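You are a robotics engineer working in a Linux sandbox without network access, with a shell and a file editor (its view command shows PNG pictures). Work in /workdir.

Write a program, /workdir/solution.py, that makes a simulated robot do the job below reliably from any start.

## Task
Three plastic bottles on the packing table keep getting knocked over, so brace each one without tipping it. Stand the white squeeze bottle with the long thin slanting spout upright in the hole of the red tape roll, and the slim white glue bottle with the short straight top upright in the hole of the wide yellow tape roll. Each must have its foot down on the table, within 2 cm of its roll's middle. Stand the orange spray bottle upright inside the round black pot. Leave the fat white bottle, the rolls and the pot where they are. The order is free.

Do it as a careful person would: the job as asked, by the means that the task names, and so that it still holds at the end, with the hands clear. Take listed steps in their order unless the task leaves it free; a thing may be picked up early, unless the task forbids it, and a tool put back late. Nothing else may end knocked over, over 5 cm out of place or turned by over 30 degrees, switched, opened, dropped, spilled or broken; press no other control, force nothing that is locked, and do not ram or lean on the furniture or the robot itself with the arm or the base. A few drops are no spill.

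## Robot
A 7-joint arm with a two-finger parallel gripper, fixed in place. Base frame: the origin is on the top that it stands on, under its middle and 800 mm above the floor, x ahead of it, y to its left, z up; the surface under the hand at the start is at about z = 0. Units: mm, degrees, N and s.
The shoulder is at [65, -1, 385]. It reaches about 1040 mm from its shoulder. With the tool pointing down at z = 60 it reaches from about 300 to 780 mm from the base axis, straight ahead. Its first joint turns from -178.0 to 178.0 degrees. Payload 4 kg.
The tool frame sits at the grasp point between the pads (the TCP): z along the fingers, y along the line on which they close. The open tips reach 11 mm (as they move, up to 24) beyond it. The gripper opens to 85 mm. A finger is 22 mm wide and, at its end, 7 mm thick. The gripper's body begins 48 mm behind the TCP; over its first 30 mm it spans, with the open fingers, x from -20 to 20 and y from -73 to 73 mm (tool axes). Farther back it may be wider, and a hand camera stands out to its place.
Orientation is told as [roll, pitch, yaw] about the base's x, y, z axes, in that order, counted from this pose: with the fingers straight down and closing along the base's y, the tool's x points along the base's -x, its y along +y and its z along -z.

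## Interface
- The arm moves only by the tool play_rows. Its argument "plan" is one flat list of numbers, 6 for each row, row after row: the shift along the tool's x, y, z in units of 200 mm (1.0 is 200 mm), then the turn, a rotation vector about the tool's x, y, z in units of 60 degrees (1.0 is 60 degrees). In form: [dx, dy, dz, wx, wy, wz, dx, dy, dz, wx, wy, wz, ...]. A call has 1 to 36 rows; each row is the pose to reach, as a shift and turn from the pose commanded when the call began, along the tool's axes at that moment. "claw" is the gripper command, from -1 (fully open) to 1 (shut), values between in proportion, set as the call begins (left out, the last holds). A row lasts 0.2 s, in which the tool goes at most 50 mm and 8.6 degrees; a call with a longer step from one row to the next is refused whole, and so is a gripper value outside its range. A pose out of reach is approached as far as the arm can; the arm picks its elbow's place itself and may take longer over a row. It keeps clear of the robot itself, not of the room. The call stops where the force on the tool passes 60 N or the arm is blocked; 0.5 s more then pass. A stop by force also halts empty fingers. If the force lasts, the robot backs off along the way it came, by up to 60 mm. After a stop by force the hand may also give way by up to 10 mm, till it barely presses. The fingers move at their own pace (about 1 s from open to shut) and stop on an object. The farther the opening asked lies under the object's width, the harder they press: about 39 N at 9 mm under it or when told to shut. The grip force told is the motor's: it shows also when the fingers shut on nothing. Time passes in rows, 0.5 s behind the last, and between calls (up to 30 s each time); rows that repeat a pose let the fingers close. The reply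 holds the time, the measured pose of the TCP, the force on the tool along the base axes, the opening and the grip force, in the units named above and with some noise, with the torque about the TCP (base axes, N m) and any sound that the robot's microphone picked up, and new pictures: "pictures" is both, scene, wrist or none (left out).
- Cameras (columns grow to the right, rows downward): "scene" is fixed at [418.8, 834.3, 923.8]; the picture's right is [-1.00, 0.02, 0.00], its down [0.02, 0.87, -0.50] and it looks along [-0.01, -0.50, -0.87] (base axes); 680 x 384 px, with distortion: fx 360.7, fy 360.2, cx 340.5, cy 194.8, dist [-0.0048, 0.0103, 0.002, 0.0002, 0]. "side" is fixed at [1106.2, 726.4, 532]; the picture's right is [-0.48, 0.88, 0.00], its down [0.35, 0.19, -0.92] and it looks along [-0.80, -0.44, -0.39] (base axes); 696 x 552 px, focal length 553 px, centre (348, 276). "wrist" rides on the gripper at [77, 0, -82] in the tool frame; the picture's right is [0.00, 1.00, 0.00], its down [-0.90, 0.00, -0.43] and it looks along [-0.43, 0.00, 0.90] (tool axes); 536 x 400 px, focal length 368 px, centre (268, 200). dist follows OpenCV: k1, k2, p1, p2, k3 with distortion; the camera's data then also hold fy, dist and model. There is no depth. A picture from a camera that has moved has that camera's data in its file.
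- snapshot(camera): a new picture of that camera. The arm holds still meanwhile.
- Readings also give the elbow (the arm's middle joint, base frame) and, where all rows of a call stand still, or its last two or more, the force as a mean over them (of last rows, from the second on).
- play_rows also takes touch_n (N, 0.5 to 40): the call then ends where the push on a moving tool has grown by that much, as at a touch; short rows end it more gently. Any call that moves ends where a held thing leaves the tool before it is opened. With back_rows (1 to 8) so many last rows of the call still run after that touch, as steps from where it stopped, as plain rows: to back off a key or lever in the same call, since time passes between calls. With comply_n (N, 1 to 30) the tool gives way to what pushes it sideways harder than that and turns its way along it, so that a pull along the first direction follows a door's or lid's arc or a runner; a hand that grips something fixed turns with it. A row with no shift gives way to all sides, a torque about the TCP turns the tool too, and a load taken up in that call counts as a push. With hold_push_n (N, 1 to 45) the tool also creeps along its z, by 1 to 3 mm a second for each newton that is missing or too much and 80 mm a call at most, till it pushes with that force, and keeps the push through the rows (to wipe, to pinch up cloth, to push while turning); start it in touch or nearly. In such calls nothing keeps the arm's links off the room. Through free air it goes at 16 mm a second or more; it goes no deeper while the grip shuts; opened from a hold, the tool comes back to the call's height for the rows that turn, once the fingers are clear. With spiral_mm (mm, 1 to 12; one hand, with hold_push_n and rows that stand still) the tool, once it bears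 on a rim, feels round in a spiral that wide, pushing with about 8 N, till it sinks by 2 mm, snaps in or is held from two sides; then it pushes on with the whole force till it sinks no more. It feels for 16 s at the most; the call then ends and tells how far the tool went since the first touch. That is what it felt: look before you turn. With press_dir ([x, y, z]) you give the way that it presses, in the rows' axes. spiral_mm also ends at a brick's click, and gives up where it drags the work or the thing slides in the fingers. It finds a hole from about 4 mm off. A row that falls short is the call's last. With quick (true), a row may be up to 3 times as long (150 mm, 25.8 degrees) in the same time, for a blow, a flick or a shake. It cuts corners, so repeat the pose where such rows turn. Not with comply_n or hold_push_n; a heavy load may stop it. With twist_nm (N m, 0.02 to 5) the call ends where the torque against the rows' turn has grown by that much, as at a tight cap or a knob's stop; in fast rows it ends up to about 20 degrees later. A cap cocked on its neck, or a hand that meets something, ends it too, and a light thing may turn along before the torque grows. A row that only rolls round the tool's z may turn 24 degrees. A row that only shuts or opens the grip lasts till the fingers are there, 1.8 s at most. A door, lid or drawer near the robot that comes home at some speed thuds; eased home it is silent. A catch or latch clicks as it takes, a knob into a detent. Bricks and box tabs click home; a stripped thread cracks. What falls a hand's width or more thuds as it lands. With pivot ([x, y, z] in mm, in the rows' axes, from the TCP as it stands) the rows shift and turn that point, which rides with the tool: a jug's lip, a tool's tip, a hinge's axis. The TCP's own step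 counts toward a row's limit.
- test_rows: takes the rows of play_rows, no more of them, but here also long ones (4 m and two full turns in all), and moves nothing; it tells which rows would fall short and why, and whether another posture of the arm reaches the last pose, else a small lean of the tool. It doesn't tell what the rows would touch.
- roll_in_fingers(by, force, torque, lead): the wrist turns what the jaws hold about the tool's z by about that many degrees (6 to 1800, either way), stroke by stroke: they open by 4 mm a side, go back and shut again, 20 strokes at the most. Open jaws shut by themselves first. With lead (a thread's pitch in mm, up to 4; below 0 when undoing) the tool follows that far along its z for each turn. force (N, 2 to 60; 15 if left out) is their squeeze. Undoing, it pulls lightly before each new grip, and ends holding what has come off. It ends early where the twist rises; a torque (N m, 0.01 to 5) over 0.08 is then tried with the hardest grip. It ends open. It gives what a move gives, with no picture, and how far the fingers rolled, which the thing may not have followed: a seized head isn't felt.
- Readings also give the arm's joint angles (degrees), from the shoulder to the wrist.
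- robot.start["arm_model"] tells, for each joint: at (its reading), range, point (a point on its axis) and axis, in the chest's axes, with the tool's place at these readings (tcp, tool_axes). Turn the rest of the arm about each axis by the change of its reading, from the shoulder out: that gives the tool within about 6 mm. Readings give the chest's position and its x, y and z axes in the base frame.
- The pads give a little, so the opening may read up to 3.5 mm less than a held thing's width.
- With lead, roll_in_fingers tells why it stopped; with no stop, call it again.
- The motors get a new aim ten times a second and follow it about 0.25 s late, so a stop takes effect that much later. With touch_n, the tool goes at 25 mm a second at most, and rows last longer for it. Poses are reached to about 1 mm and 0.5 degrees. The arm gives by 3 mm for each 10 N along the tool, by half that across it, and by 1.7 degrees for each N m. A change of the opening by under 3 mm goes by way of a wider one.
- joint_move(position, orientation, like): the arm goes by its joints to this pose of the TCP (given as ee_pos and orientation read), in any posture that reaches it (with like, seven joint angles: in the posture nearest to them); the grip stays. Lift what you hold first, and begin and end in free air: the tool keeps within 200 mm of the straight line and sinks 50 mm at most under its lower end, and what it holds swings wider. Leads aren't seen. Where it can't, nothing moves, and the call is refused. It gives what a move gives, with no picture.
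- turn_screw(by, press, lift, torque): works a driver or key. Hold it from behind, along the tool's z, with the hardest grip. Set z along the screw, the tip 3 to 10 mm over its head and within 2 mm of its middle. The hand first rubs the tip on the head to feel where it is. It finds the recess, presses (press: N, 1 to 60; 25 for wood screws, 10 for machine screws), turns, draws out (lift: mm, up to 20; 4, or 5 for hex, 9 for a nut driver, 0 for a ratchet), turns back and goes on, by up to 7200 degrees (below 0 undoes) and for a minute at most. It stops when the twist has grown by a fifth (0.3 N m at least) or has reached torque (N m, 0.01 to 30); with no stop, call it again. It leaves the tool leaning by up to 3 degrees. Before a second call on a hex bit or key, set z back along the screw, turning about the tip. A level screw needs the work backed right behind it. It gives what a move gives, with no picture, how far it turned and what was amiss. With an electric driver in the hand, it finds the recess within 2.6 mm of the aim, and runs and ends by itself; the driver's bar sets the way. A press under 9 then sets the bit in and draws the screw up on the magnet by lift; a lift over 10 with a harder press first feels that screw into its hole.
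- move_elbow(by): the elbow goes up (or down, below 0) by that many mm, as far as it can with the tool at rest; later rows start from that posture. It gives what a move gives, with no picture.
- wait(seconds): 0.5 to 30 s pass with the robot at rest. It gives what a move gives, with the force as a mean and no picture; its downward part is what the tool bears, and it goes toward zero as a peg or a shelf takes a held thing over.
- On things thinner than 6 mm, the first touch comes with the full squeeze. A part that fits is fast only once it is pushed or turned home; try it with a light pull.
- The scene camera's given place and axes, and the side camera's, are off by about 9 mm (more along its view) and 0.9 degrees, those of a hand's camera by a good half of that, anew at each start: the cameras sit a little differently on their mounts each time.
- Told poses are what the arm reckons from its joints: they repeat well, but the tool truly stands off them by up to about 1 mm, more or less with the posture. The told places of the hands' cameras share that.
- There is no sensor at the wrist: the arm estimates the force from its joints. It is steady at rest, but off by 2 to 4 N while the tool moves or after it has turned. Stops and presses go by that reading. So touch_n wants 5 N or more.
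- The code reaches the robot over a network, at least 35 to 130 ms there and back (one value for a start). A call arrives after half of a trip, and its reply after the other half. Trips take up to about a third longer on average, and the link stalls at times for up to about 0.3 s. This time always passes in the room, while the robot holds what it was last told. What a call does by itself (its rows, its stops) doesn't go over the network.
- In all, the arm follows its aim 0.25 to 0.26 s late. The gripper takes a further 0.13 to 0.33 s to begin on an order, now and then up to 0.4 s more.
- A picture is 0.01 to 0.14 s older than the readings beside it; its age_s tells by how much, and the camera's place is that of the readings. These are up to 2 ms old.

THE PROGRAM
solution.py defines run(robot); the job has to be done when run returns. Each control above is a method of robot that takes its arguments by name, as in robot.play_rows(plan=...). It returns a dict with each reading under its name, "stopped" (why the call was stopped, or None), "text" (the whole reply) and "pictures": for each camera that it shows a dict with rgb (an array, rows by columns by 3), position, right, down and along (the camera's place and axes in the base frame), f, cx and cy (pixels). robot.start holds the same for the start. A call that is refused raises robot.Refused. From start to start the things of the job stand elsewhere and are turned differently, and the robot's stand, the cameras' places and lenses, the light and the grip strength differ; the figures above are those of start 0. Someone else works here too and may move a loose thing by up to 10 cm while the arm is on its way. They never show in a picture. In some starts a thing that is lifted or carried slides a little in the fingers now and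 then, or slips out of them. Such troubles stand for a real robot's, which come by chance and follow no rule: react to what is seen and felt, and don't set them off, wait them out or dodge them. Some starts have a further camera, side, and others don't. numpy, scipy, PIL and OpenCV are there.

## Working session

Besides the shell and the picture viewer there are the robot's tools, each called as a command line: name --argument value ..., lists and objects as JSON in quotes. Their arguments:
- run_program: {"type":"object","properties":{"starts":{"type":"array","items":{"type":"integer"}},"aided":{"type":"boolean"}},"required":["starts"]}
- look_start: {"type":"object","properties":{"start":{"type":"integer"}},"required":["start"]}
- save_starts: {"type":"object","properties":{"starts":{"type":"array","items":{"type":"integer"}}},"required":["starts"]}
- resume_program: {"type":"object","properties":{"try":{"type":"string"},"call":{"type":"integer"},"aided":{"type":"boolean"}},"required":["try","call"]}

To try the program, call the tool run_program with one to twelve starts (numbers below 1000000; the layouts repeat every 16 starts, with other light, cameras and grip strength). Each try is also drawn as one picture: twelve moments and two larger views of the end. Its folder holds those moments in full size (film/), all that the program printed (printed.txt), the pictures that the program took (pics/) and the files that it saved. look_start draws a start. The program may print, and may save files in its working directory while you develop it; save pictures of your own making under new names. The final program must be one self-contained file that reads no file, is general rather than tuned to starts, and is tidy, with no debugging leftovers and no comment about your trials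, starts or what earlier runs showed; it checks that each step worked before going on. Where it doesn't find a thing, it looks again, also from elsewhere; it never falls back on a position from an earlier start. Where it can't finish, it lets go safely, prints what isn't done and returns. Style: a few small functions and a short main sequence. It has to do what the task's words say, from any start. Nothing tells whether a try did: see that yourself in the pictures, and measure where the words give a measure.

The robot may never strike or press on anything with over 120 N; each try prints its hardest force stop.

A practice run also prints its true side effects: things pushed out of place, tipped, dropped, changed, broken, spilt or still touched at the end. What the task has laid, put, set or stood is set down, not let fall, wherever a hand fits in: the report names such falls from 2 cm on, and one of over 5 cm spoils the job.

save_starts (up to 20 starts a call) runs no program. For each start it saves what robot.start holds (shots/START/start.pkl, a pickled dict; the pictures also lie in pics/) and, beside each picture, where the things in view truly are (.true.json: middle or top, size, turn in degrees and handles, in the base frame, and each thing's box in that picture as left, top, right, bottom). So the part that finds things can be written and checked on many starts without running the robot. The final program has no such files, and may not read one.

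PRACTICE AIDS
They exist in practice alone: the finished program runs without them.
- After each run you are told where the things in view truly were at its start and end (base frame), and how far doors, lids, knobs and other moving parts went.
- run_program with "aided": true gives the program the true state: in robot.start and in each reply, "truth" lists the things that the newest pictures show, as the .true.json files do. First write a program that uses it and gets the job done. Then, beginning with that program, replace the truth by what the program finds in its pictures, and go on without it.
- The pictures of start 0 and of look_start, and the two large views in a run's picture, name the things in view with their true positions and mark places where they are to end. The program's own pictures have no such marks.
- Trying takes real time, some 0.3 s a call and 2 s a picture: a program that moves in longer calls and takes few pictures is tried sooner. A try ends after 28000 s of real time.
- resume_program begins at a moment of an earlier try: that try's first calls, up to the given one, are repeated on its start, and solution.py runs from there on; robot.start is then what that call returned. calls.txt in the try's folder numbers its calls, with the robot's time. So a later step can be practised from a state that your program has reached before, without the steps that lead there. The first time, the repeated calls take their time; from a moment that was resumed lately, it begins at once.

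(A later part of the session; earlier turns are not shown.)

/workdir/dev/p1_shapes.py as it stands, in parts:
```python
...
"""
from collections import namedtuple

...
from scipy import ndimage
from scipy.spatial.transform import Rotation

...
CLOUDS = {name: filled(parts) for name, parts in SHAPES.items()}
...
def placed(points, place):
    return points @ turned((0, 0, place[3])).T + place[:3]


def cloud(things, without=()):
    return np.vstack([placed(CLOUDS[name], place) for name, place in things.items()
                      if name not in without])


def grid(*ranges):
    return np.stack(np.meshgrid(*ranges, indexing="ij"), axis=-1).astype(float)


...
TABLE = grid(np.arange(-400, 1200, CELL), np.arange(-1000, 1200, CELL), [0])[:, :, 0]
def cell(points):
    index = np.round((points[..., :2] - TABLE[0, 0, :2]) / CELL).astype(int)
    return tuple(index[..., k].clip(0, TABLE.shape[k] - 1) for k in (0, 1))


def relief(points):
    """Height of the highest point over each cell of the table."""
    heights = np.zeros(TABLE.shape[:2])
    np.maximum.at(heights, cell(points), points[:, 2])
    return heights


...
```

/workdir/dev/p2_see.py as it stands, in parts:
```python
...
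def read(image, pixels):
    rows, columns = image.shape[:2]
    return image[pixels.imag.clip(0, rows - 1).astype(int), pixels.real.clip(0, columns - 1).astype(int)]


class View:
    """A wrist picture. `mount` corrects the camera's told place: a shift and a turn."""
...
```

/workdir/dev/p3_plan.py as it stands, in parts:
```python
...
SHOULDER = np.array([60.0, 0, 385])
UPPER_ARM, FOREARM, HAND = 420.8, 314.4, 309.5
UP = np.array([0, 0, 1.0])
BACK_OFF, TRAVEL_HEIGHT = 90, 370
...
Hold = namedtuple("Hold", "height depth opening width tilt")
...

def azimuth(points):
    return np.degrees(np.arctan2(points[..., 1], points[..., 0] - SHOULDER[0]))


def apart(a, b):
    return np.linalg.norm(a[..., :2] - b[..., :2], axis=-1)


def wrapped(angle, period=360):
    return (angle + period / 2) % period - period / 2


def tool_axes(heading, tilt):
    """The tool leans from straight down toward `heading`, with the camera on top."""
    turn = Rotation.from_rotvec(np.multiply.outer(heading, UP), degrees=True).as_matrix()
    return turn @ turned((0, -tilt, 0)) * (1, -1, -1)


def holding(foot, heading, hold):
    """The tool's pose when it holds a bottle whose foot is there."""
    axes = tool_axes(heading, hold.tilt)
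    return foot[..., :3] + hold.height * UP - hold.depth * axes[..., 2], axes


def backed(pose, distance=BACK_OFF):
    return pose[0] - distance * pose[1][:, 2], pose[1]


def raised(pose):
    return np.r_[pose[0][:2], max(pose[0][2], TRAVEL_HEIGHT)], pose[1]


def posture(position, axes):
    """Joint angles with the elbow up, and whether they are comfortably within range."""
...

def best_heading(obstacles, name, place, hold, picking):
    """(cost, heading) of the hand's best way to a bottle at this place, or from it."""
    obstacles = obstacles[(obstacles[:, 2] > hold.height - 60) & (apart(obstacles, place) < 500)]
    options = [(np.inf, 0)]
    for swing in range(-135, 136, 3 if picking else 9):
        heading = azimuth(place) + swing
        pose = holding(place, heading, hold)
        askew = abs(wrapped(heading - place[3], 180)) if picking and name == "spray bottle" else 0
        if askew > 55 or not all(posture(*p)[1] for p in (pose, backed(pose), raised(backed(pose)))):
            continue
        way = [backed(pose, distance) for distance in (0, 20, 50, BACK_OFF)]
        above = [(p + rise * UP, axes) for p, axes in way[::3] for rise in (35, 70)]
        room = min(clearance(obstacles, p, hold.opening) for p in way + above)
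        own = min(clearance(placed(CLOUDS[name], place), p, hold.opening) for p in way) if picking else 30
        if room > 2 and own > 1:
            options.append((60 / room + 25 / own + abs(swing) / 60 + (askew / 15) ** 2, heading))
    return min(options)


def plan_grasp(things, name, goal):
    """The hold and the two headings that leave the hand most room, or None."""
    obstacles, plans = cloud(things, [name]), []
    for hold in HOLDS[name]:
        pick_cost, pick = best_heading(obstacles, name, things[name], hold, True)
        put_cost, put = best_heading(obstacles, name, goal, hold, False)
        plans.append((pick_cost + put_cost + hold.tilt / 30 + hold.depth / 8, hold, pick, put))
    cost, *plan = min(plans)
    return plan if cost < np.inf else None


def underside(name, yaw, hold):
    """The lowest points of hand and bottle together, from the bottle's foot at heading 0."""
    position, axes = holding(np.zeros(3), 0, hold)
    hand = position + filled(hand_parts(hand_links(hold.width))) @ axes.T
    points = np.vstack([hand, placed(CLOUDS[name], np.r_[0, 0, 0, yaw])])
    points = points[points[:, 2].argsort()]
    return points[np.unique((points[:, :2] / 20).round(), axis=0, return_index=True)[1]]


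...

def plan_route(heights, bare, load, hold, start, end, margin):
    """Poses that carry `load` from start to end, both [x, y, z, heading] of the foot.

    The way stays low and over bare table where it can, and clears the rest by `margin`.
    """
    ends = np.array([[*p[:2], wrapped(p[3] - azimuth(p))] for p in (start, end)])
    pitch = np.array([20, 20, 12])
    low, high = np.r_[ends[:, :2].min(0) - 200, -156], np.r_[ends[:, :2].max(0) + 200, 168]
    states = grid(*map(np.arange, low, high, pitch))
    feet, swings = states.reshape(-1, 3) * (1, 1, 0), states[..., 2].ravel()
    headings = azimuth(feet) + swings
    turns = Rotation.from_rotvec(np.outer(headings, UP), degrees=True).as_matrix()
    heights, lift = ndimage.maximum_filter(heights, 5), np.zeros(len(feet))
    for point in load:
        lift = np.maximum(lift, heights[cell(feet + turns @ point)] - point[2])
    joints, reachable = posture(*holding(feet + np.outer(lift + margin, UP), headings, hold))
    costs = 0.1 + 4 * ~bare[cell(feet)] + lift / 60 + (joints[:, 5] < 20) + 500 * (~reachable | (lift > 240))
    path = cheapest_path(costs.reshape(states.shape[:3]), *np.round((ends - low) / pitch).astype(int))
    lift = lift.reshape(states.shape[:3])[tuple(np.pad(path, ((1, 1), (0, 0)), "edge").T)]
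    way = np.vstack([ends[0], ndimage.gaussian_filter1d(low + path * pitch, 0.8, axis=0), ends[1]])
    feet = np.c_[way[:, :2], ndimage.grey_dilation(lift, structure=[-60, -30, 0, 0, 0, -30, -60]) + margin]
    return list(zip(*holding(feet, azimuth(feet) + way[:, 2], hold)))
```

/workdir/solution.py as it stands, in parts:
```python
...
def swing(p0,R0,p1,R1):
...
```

View /workdir/v/t10_0.png

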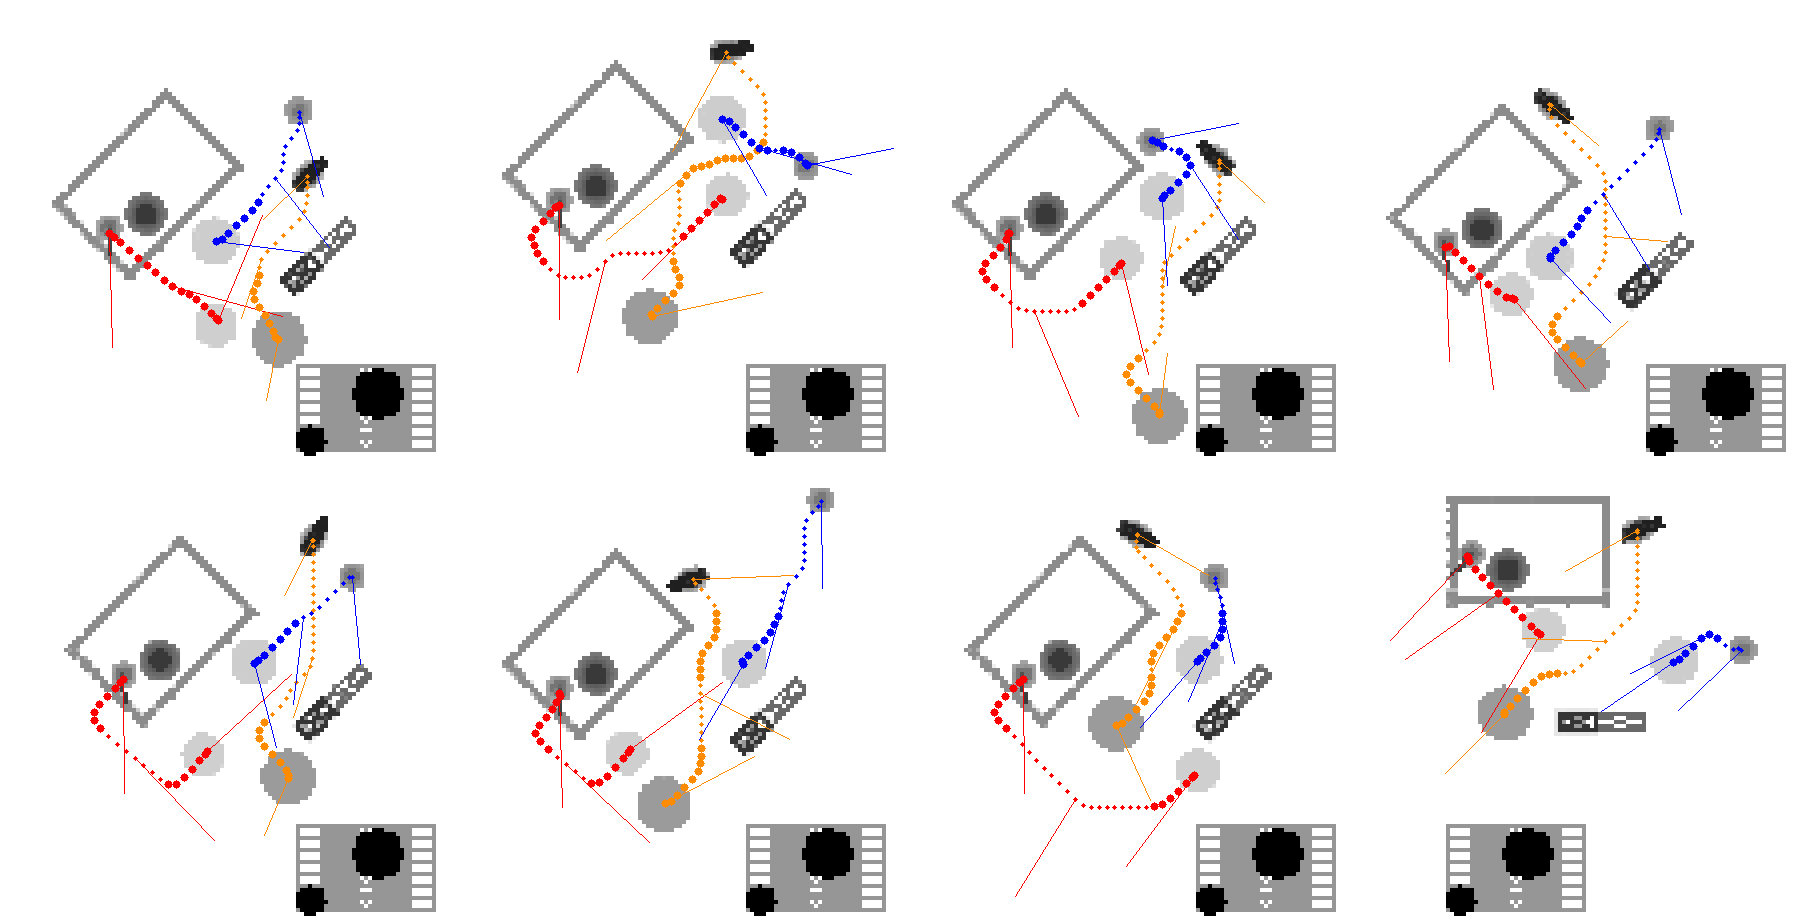

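```bash
cd /workdir/dev; python3 - <<'E'
s=open('p3_plan.py').read()
s=s.replace('''def best_heading(obstacles, name, place, hold, picking):
    """(cost, heading) of the hand's best way to a bottle at this place, or from it."""
''','''def best_heading(obstacles, name, place, hold, swung=None):
    """(cost, heading) of the hand's best way to a bottle at this place.

    A swing is a heading counted from the azimuth. With `swung`, the hand already holds
    the bottle at that swing and is to leave it there.
    """
    picking = swung is None
''').replace('abs(swing) / 60','abs(swing - (swung or 0) / 2) / 60')
s=s.replace('things[name], hold, True)','things[name], hold)').replace('goal, hold, False)','goal, hold, pick - azimuth(things[name]))')
s=s.replace('''    heights, lift = ndimage.maximum_filter(heights, 5), np.zeros(len(feet))
    for point in load:
        lift = np.maximum(lift, heights[cell(feet + turns @ point)] - point[2])
    joints, reachable = posture(*holding(feet + np.outer(lift + margin, UP), headings, hold))
    costs = 0.1 + 4 * ~bare[cell(feet)] + lift / 60 + (joints[:, 5] < 20) + 500 * (~reachable | (lift > 240))
''','''    heights = ndimage.maximum_filter(heights, 5)
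    lift = np.full(len(feet), CLOUDS[name][:, 2].max() - hold.height + 32)
    for point in underside(name, hold):
        lift = np.maximum(lift, heights[cell(feet + turns @ point)] - point[2] + 15)
    joints, reachable = posture(*holding(feet + np.outer(lift, UP), headings, hold))
    costs = 4 * ~bare[cell(feet)] + lift / 100 + (joints[:, 5] < 20) + 500 * (~reachable | (lift > 290))
''').replace('''-30, -60]) + margin]''','''-30, -60])]''').replace('def plan_route(heights, bare, load, hold, start, end, margin):','def plan_route(heights, bare, name, hold, start, end):').replace('carry `load` from','carry a bottle from').replace(', and clears the rest by `margin`.',', and rises over the rest.')
s=s.replace('def underside(name, yaw, hold):','def underside(name, hold):').replace('''    points = np.vstack([hand, placed(CLOUDS[name], np.r_[0, 0, 0, yaw])])''','''    points = np.vstack([hand] + [placed(CLOUDS[name], np.r_[0, 0, -SAG[name], yaw]) for yaw in (0, 180)])''')
s=s.replace('''

def azimuth(''','''# How far a bottle may slide down and still be in the hand.
SAG = {"squeeze bottle": 55, "glue bottle": 18, "spray bottle": 18}


def azimuth(''',1)
s+='''def wrist_for(poses):
    """Joint angles for the first pose that leave the wrist most travel for the others."""
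    joints = posture(*map(np.array, zip(*poses)))[0]
    rolls = np.unwrap(joints[:, [4, 6]], period=180, axis=0) - joints[0, [4, 6]]
    flipped = wrapped(joints[0] * (1, 1, 1, 1, 1, -1, 1) + (0, 0, 0, 0, 180, 0, 180))
    return min(joints[0], flipped, key=lambda first: abs(first[[4, 6]] + rolls).max())


def lookout(bearing, swing=0, tilt=45):
    """A high pose that overlooks the table toward this azimuth."""
    axes = tool_axes(bearing + swing, tilt)
    return placed(np.array([310 + abs(swing), 0, 385]), np.r_[SHOULDER, bearing]) + HAND * axes[:, 2], axes


def viewpoint(point, swing):
    """A pose above all things that looks at the point, from about this swing."""
    poses = []
    for heading, tilt in grid(azimuth(point) + swing * np.array([1, 1.4, 0.7, 0.4, 0]), (40, 50, 60, 70)).reshape(-1, 2):
        axes = tool_axes(heading, tilt)
        camera, sight = axes @ (77, 0, -82), axes @ (-0.36, 0, 0.93)
        poses.append((point - camera + sight * (TRAVEL_HEIGHT + camera[2] - point[2]) / sight[2], axes))
    return max(poses, key=lambda pose: posture(*pose)[1])


'''
open('p3_plan.py','w').write(s)
E
cat > p4_arm.py <<'E'
# ---------------------------------------------------------------- the arm

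class Trouble(Exception):
    """A step did not work."""


class Arm:
    def __init__(self, robot):
        self.robot, self.reading, self.mount = robot, robot.start, np.zeros(6)

    @property
    def pose(self):
        turn = Rotation.from_euler("xyz", self.reading["orientation"], degrees=True)
        return np.array(self.reading["ee_pos"]), turn.as_matrix() * (-1, 1, -1)

    @property
    def opening(self):
        return self.reading["gripper_width"]

    def is_at(self, pose):
        return np.linalg.norm(self.pose[0] - pose[0]) < 8 and np.linalg.norm(self.pose[1] - pose[1]) < 0.07

    def play(self, poses, step, **options):
        """Go through the poses at `step` mm a row, till the end or a stop."""
        positions, axes = map(np.array, zip(self.pose, *poses))
        turns = Rotation.from_matrix(axes)
        spans = np.maximum(np.linalg.norm(np.diff(positions, axis=0), axis=1) / step,
                           np.degrees((turns[:-1].inv() * turns[1:]).magnitude()) / 7)
        clock = np.r_[0, np.cumsum(spans + 0.01)]
        ticks = np.linspace(0, clock[-1], int(clock[-1]) + 2)[1:]
        for batch in np.array_split(ticks, len(ticks) // 36 + 1):
            here, facing = self.pose
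            shifts = (np.column_stack([np.interp(batch, clock, axis) for axis in positions.T]) - here) @ facing
            twists = (Rotation.from_matrix(facing.T) * Slerp(clock, turns)(batch)).as_rotvec(degrees=True)
            self.reading = self.robot.play_rows(plan=np.c_[shifts / 200, twists / 60].ravel().tolist(), **options)
            if self.reading["stopped"]:
                break

    def move(self, poses, step=35, **options):
        self.play(poses, step, **options)
        if not self.is_at(poses[-1]):
            raise Trouble(f"the hand did not arrive ({self.reading['stopped'] or 'out of reach'})")

    def rise(self):
        if self.pose[0][2] < TRAVEL_HEIGHT - 10:
            self.play([raised(self.pose)], 35)

    def jump(self, pose, onward=()):
        angles = Rotation.from_matrix(pose[1] * (-1, 1, -1)).as_euler("xyz", degrees=True)
        self.reading = self.robot.joint_move(position=pose[0].tolist(), orientation=angles.tolist(),
                                             like=wrist_for([pose, *onward]).tolist())

    def travel(self, pose, onward=()):
        """Take the empty hand over all things to a high pose, ready for the poses `onward`."""
        self.rise()
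        try:
            self.jump(pose, onward)
        except self.robot.Refused:
            self.jump(lookout(azimuth((self.pose[0] + pose[0]) / 2)))
            self.jump(pose, onward)
        if not self.is_at(pose):
            raise Trouble("the hand did not arrive")

    def grip(self, opening):
        self.reading = self.robot.play_rows(plan=[0] * 6, claw=1 - 2 * opening / 85)

    def look(self):
        picture = self.robot.snapshot(camera="wrist")["pictures"]["wrist"]
        return View(picture, self.pose, self.opening, self.mount)

    def look_from(self, poses):
        """Views from those of the poses that the arm gets to."""
        views = []
        for pose in poses:
            with suppress(Trouble, self.robot.Refused):
                self.travel(pose)
                if self.opening < 83:
                    self.grip(85)
                views.append(self.look())
        return views


E
sed -i 's/import Rotation/import Rotation, Slerp/; s/^from collections import namedtuple/from collections import namedtuple\nfrom contextlib import suppress/' p1_shapes.py
cat > exp1.py <<'E'
import pickle
JOBS={"squeeze bottle":"red roll","spray bottle":"pot","glue bottle":"yellow roll"}
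TN={'wash bottle':'squeeze bottle','glue bottle':'glue bottle','small spray bottle':'spray bottle','tape roll':'red roll','roll of packing tape':'yellow roll','slop pot':'pot','hand coder':'coder','alcohol bottle':'fat bottle','sorting tray':'tray'}
W={'stand':np.zeros(4)}; RAW={}; LOG=[]; F=open('full.txt','w')
class Spy:
    def __init__(s,r): s.r=r; s.start=r.start; s.Refused=r.Refused; s.now=r.start; s.tag='survey'; s.note(r.start)
    def note(s,r):
        t=r.get('truth') or []
        for t in (t.get('things',[]) if isinstance(t,dict) else t):
            if t['name'] in TN and 'centre' in t:
                k=TN[t['name']]; y=t['yaw']+{'sq':180,'sp':180,'co':90}.get(k[:2],0); RAW[k]=t
                W[k]=np.r_[placed(np.array([-{'sq':20,'sp':8.5}.get(k[:2],0),0,0]),np.r_[t['centre'][:2],t['foot_top_z'][0],y]),y]
    def __getattr__(s,n):
        def f(**k):
            try: r=getattr(s.r,n)(**k)
            except s.Refused as e: print('REFUSED',n,np.round(k.get('like',0)),s.now['joint angles'],str(e)[:60]); raise
            if n=='snapshot':
                s.note(r); LOG.append(dict(pic=r['pictures']['wrist'],now=s.now,tag=s.tag,W=dict(W),raw=dict(RAW)))
            else:
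                s.now=r; print(n,*[r[k] for k in('time_s','ee_pos','joint angles','ft_force','gripper_width','finger_force','stopped')],{k:v for k,v in r.items() if k not in s.start},file=F,flush=True)
            return r
        return f
def run(robot):
    spy=Spy(robot); arm=Arm(spy)
    try: work(arm,spy)
    except Exception as e: print('ERR',repr(e))
    pickle.dump(LOG,open('log.pkl','wb'))
def work(arm,spy):
    arm.look_from([lookout(b,s,22) for b,s in zip(range(90,-46,-27),(-60,60)*3)]+[lookout(b) for b in range(-45,91,27)])
    todo=list(JOBS)
    def see(tag): spy.tag=n+' '+tag; arm.look()
    def held(tag):
        t=RAW[n]; p,R=arm.pose; h=np.degrees(np.arctan2(R[0,1],-R[1,1]))
        print(' ',tag,'w',arm.opening,'ctr',placed(t['centre']-p,np.r_[0,0,0,-h]).round(),'tilt',t['tilt'],'yaw',round(wrapped(W[n][3]-h)),'z',W[n][2])
    for attempt in range(8):
        if not todo: break
        n=todo[0]; h=JOBS[n]
        for x in (h,n):
            spy.tag=x+' look'; arm.look_from([viewpoint(W[x][:3]+60*UP,s) for s in(-60,60)])
        if RAW[n]['tilt']>20: print('LYING',n); todo.pop(0); continue
        goal=W[h]+[0,0,4*(h=='pot'),0]
        plan=plan_grasp(W,n,goal)
        if not plan: print('NOPLAN',n); todo.append(todo.pop(0)); continue
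        hold,pick,put=plan; H=relief(cloud(W,[n]))
        u=placed(TABLE-W['tray'][:3],np.r_[0,0,0,-W['tray'][3]])
        bare=ndimage.distance_transform_edt((H==0)&(u[...,1]>-230))>5
        route=plan_route(H,bare,n,hold,np.r_[W[n][:3],pick],np.r_[goal[:3],put])
        at=holding(W[n],pick,hold); print(n,hold.tilt,hold.depth,round(pick-azimuth(W[n])),round(put-azimuth(goal)),'rel',round(wrapped(W[n][3]-pick)))
        arm.travel(raised(backed(at)),[backed(at),at]+route)
        arm.move([backed(at)],claw=1-2*hold.opening/85); see('pre')
        arm.move([at],15); arm.grip(47 if n[0]=='g' else 0); see('held'); held('grip'); t0=arm.reading['time_s']
        arm.play(route,30); see('over'); held('over %.1fs %s %s'%(arm.reading['time_s']-t0,arm.is_at(route[-1]),arm.reading['stopped']))
        if abs(arm.opening-hold.width)<6 and arm.is_at(route[-1]):
            arm.move([holding(goal[:3]+(CLOUDS[h][:,2].max()+18)*UP,put,hold)],25)
            arm.play([holding(goal[:3]-8*UP,put,hold)],10,touch_n=7); see('down'); held('down')
            todo.pop(0)
        elif 2<arm.opening<12:
            bare=ndimage.distance_transform_edt(bare)>3; spots=TABLE[::3,::3][bare[::3,::3]]; hang=Hold(165,5,48,6,hold.tilt+20)
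            for spot in spots[apart(spots,arm.pose[0]).argsort()]:
                c,hd=best_heading(cloud(W,[n]),n,np.r_[spot,0],hang._replace(height=130),put-azimuth(goal))
                if c<5: break
            arm.move(plan_route(H,bare,n,hold,np.r_[goal[:3],put],np.r_[spot,hd]),30)
            arm.move([holding(spot+30*UP,hd,hang)],10); see('hang'); held('turned')
            arm.play([holding(spot-30*UP,hd,hang)],10,touch_n=6); see('hang'); held('touch')
            arm.grip(48); see('hang'); held('open')
            arm.play([holding(spot-35*UP,hd,hang)],10); see('hang'); held('lower')
        arm.grip(hold.opening); arm.play([backed(arm.pose)],15); see('back')
        print('  end',(W[n]-W[h])[:3].round(),RAW[n]['tilt'],(W[h]-goal)[:2].round(),'q',np.round(arm.reading['joint angles']))
E
(cat p[1-4]_*.py exp1.py) > ../solution.py; cd ..; python3 -c "import solution as s, numpy as np
for b,w in zip(range(90,-46,-27),(-60,60)*3): print(s.lookout(b,w,22)[0].round(), s.wrist_for([s.lookout(b,w,22)]).round())
for p in ((198,247,60),(958,80,60),(5,297,60)): 
  for w in (-60,60): v=s.viewpoint(np.array(p,float),w); print(v[0].round(),s.posture(*v)[1],s.wrist_for([v]).round())"; rm full.txt
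```

```text
[160. 428. 483.] [ 90.   8.   0.  88.  20.  74. -64.]
[165. 427. 483.] [ 63.   8.   0.  88. -20.  74.  64.]
[465. 170. 483.] [ 36.   8.   0.  88.  20.  74. -64.]
[467. 166. 483.] [  9.   8.   0.  88. -20.  74.  64.]
[ 436. -228.  483.] [-18.   8.   0.  88.  20.  74. -64.]
[ 434. -232.  483.] [-45.   8.   0.  88. -20.  74.  64.]
[ 48. 245. 370.] False [ 131.   10.    0.  118.   30.   82. -142.]
[275. 118. 370.] True [ -9.  10.   0. 118. -30.  82. 142.]
[838. 170. 370.] True [ 25.  61.   0.  25.  36.  75. -66.]
[856. -30. 370.] True [-15.  61.   0.  25. -36.  75.  66.]
[  81. -115.  370.] True [ -80.   33.    0.  113.    0.  104. -180.]
[147. 247. 370.] True [ 33.  11.   0. 117. -31.  81. 140.]
```

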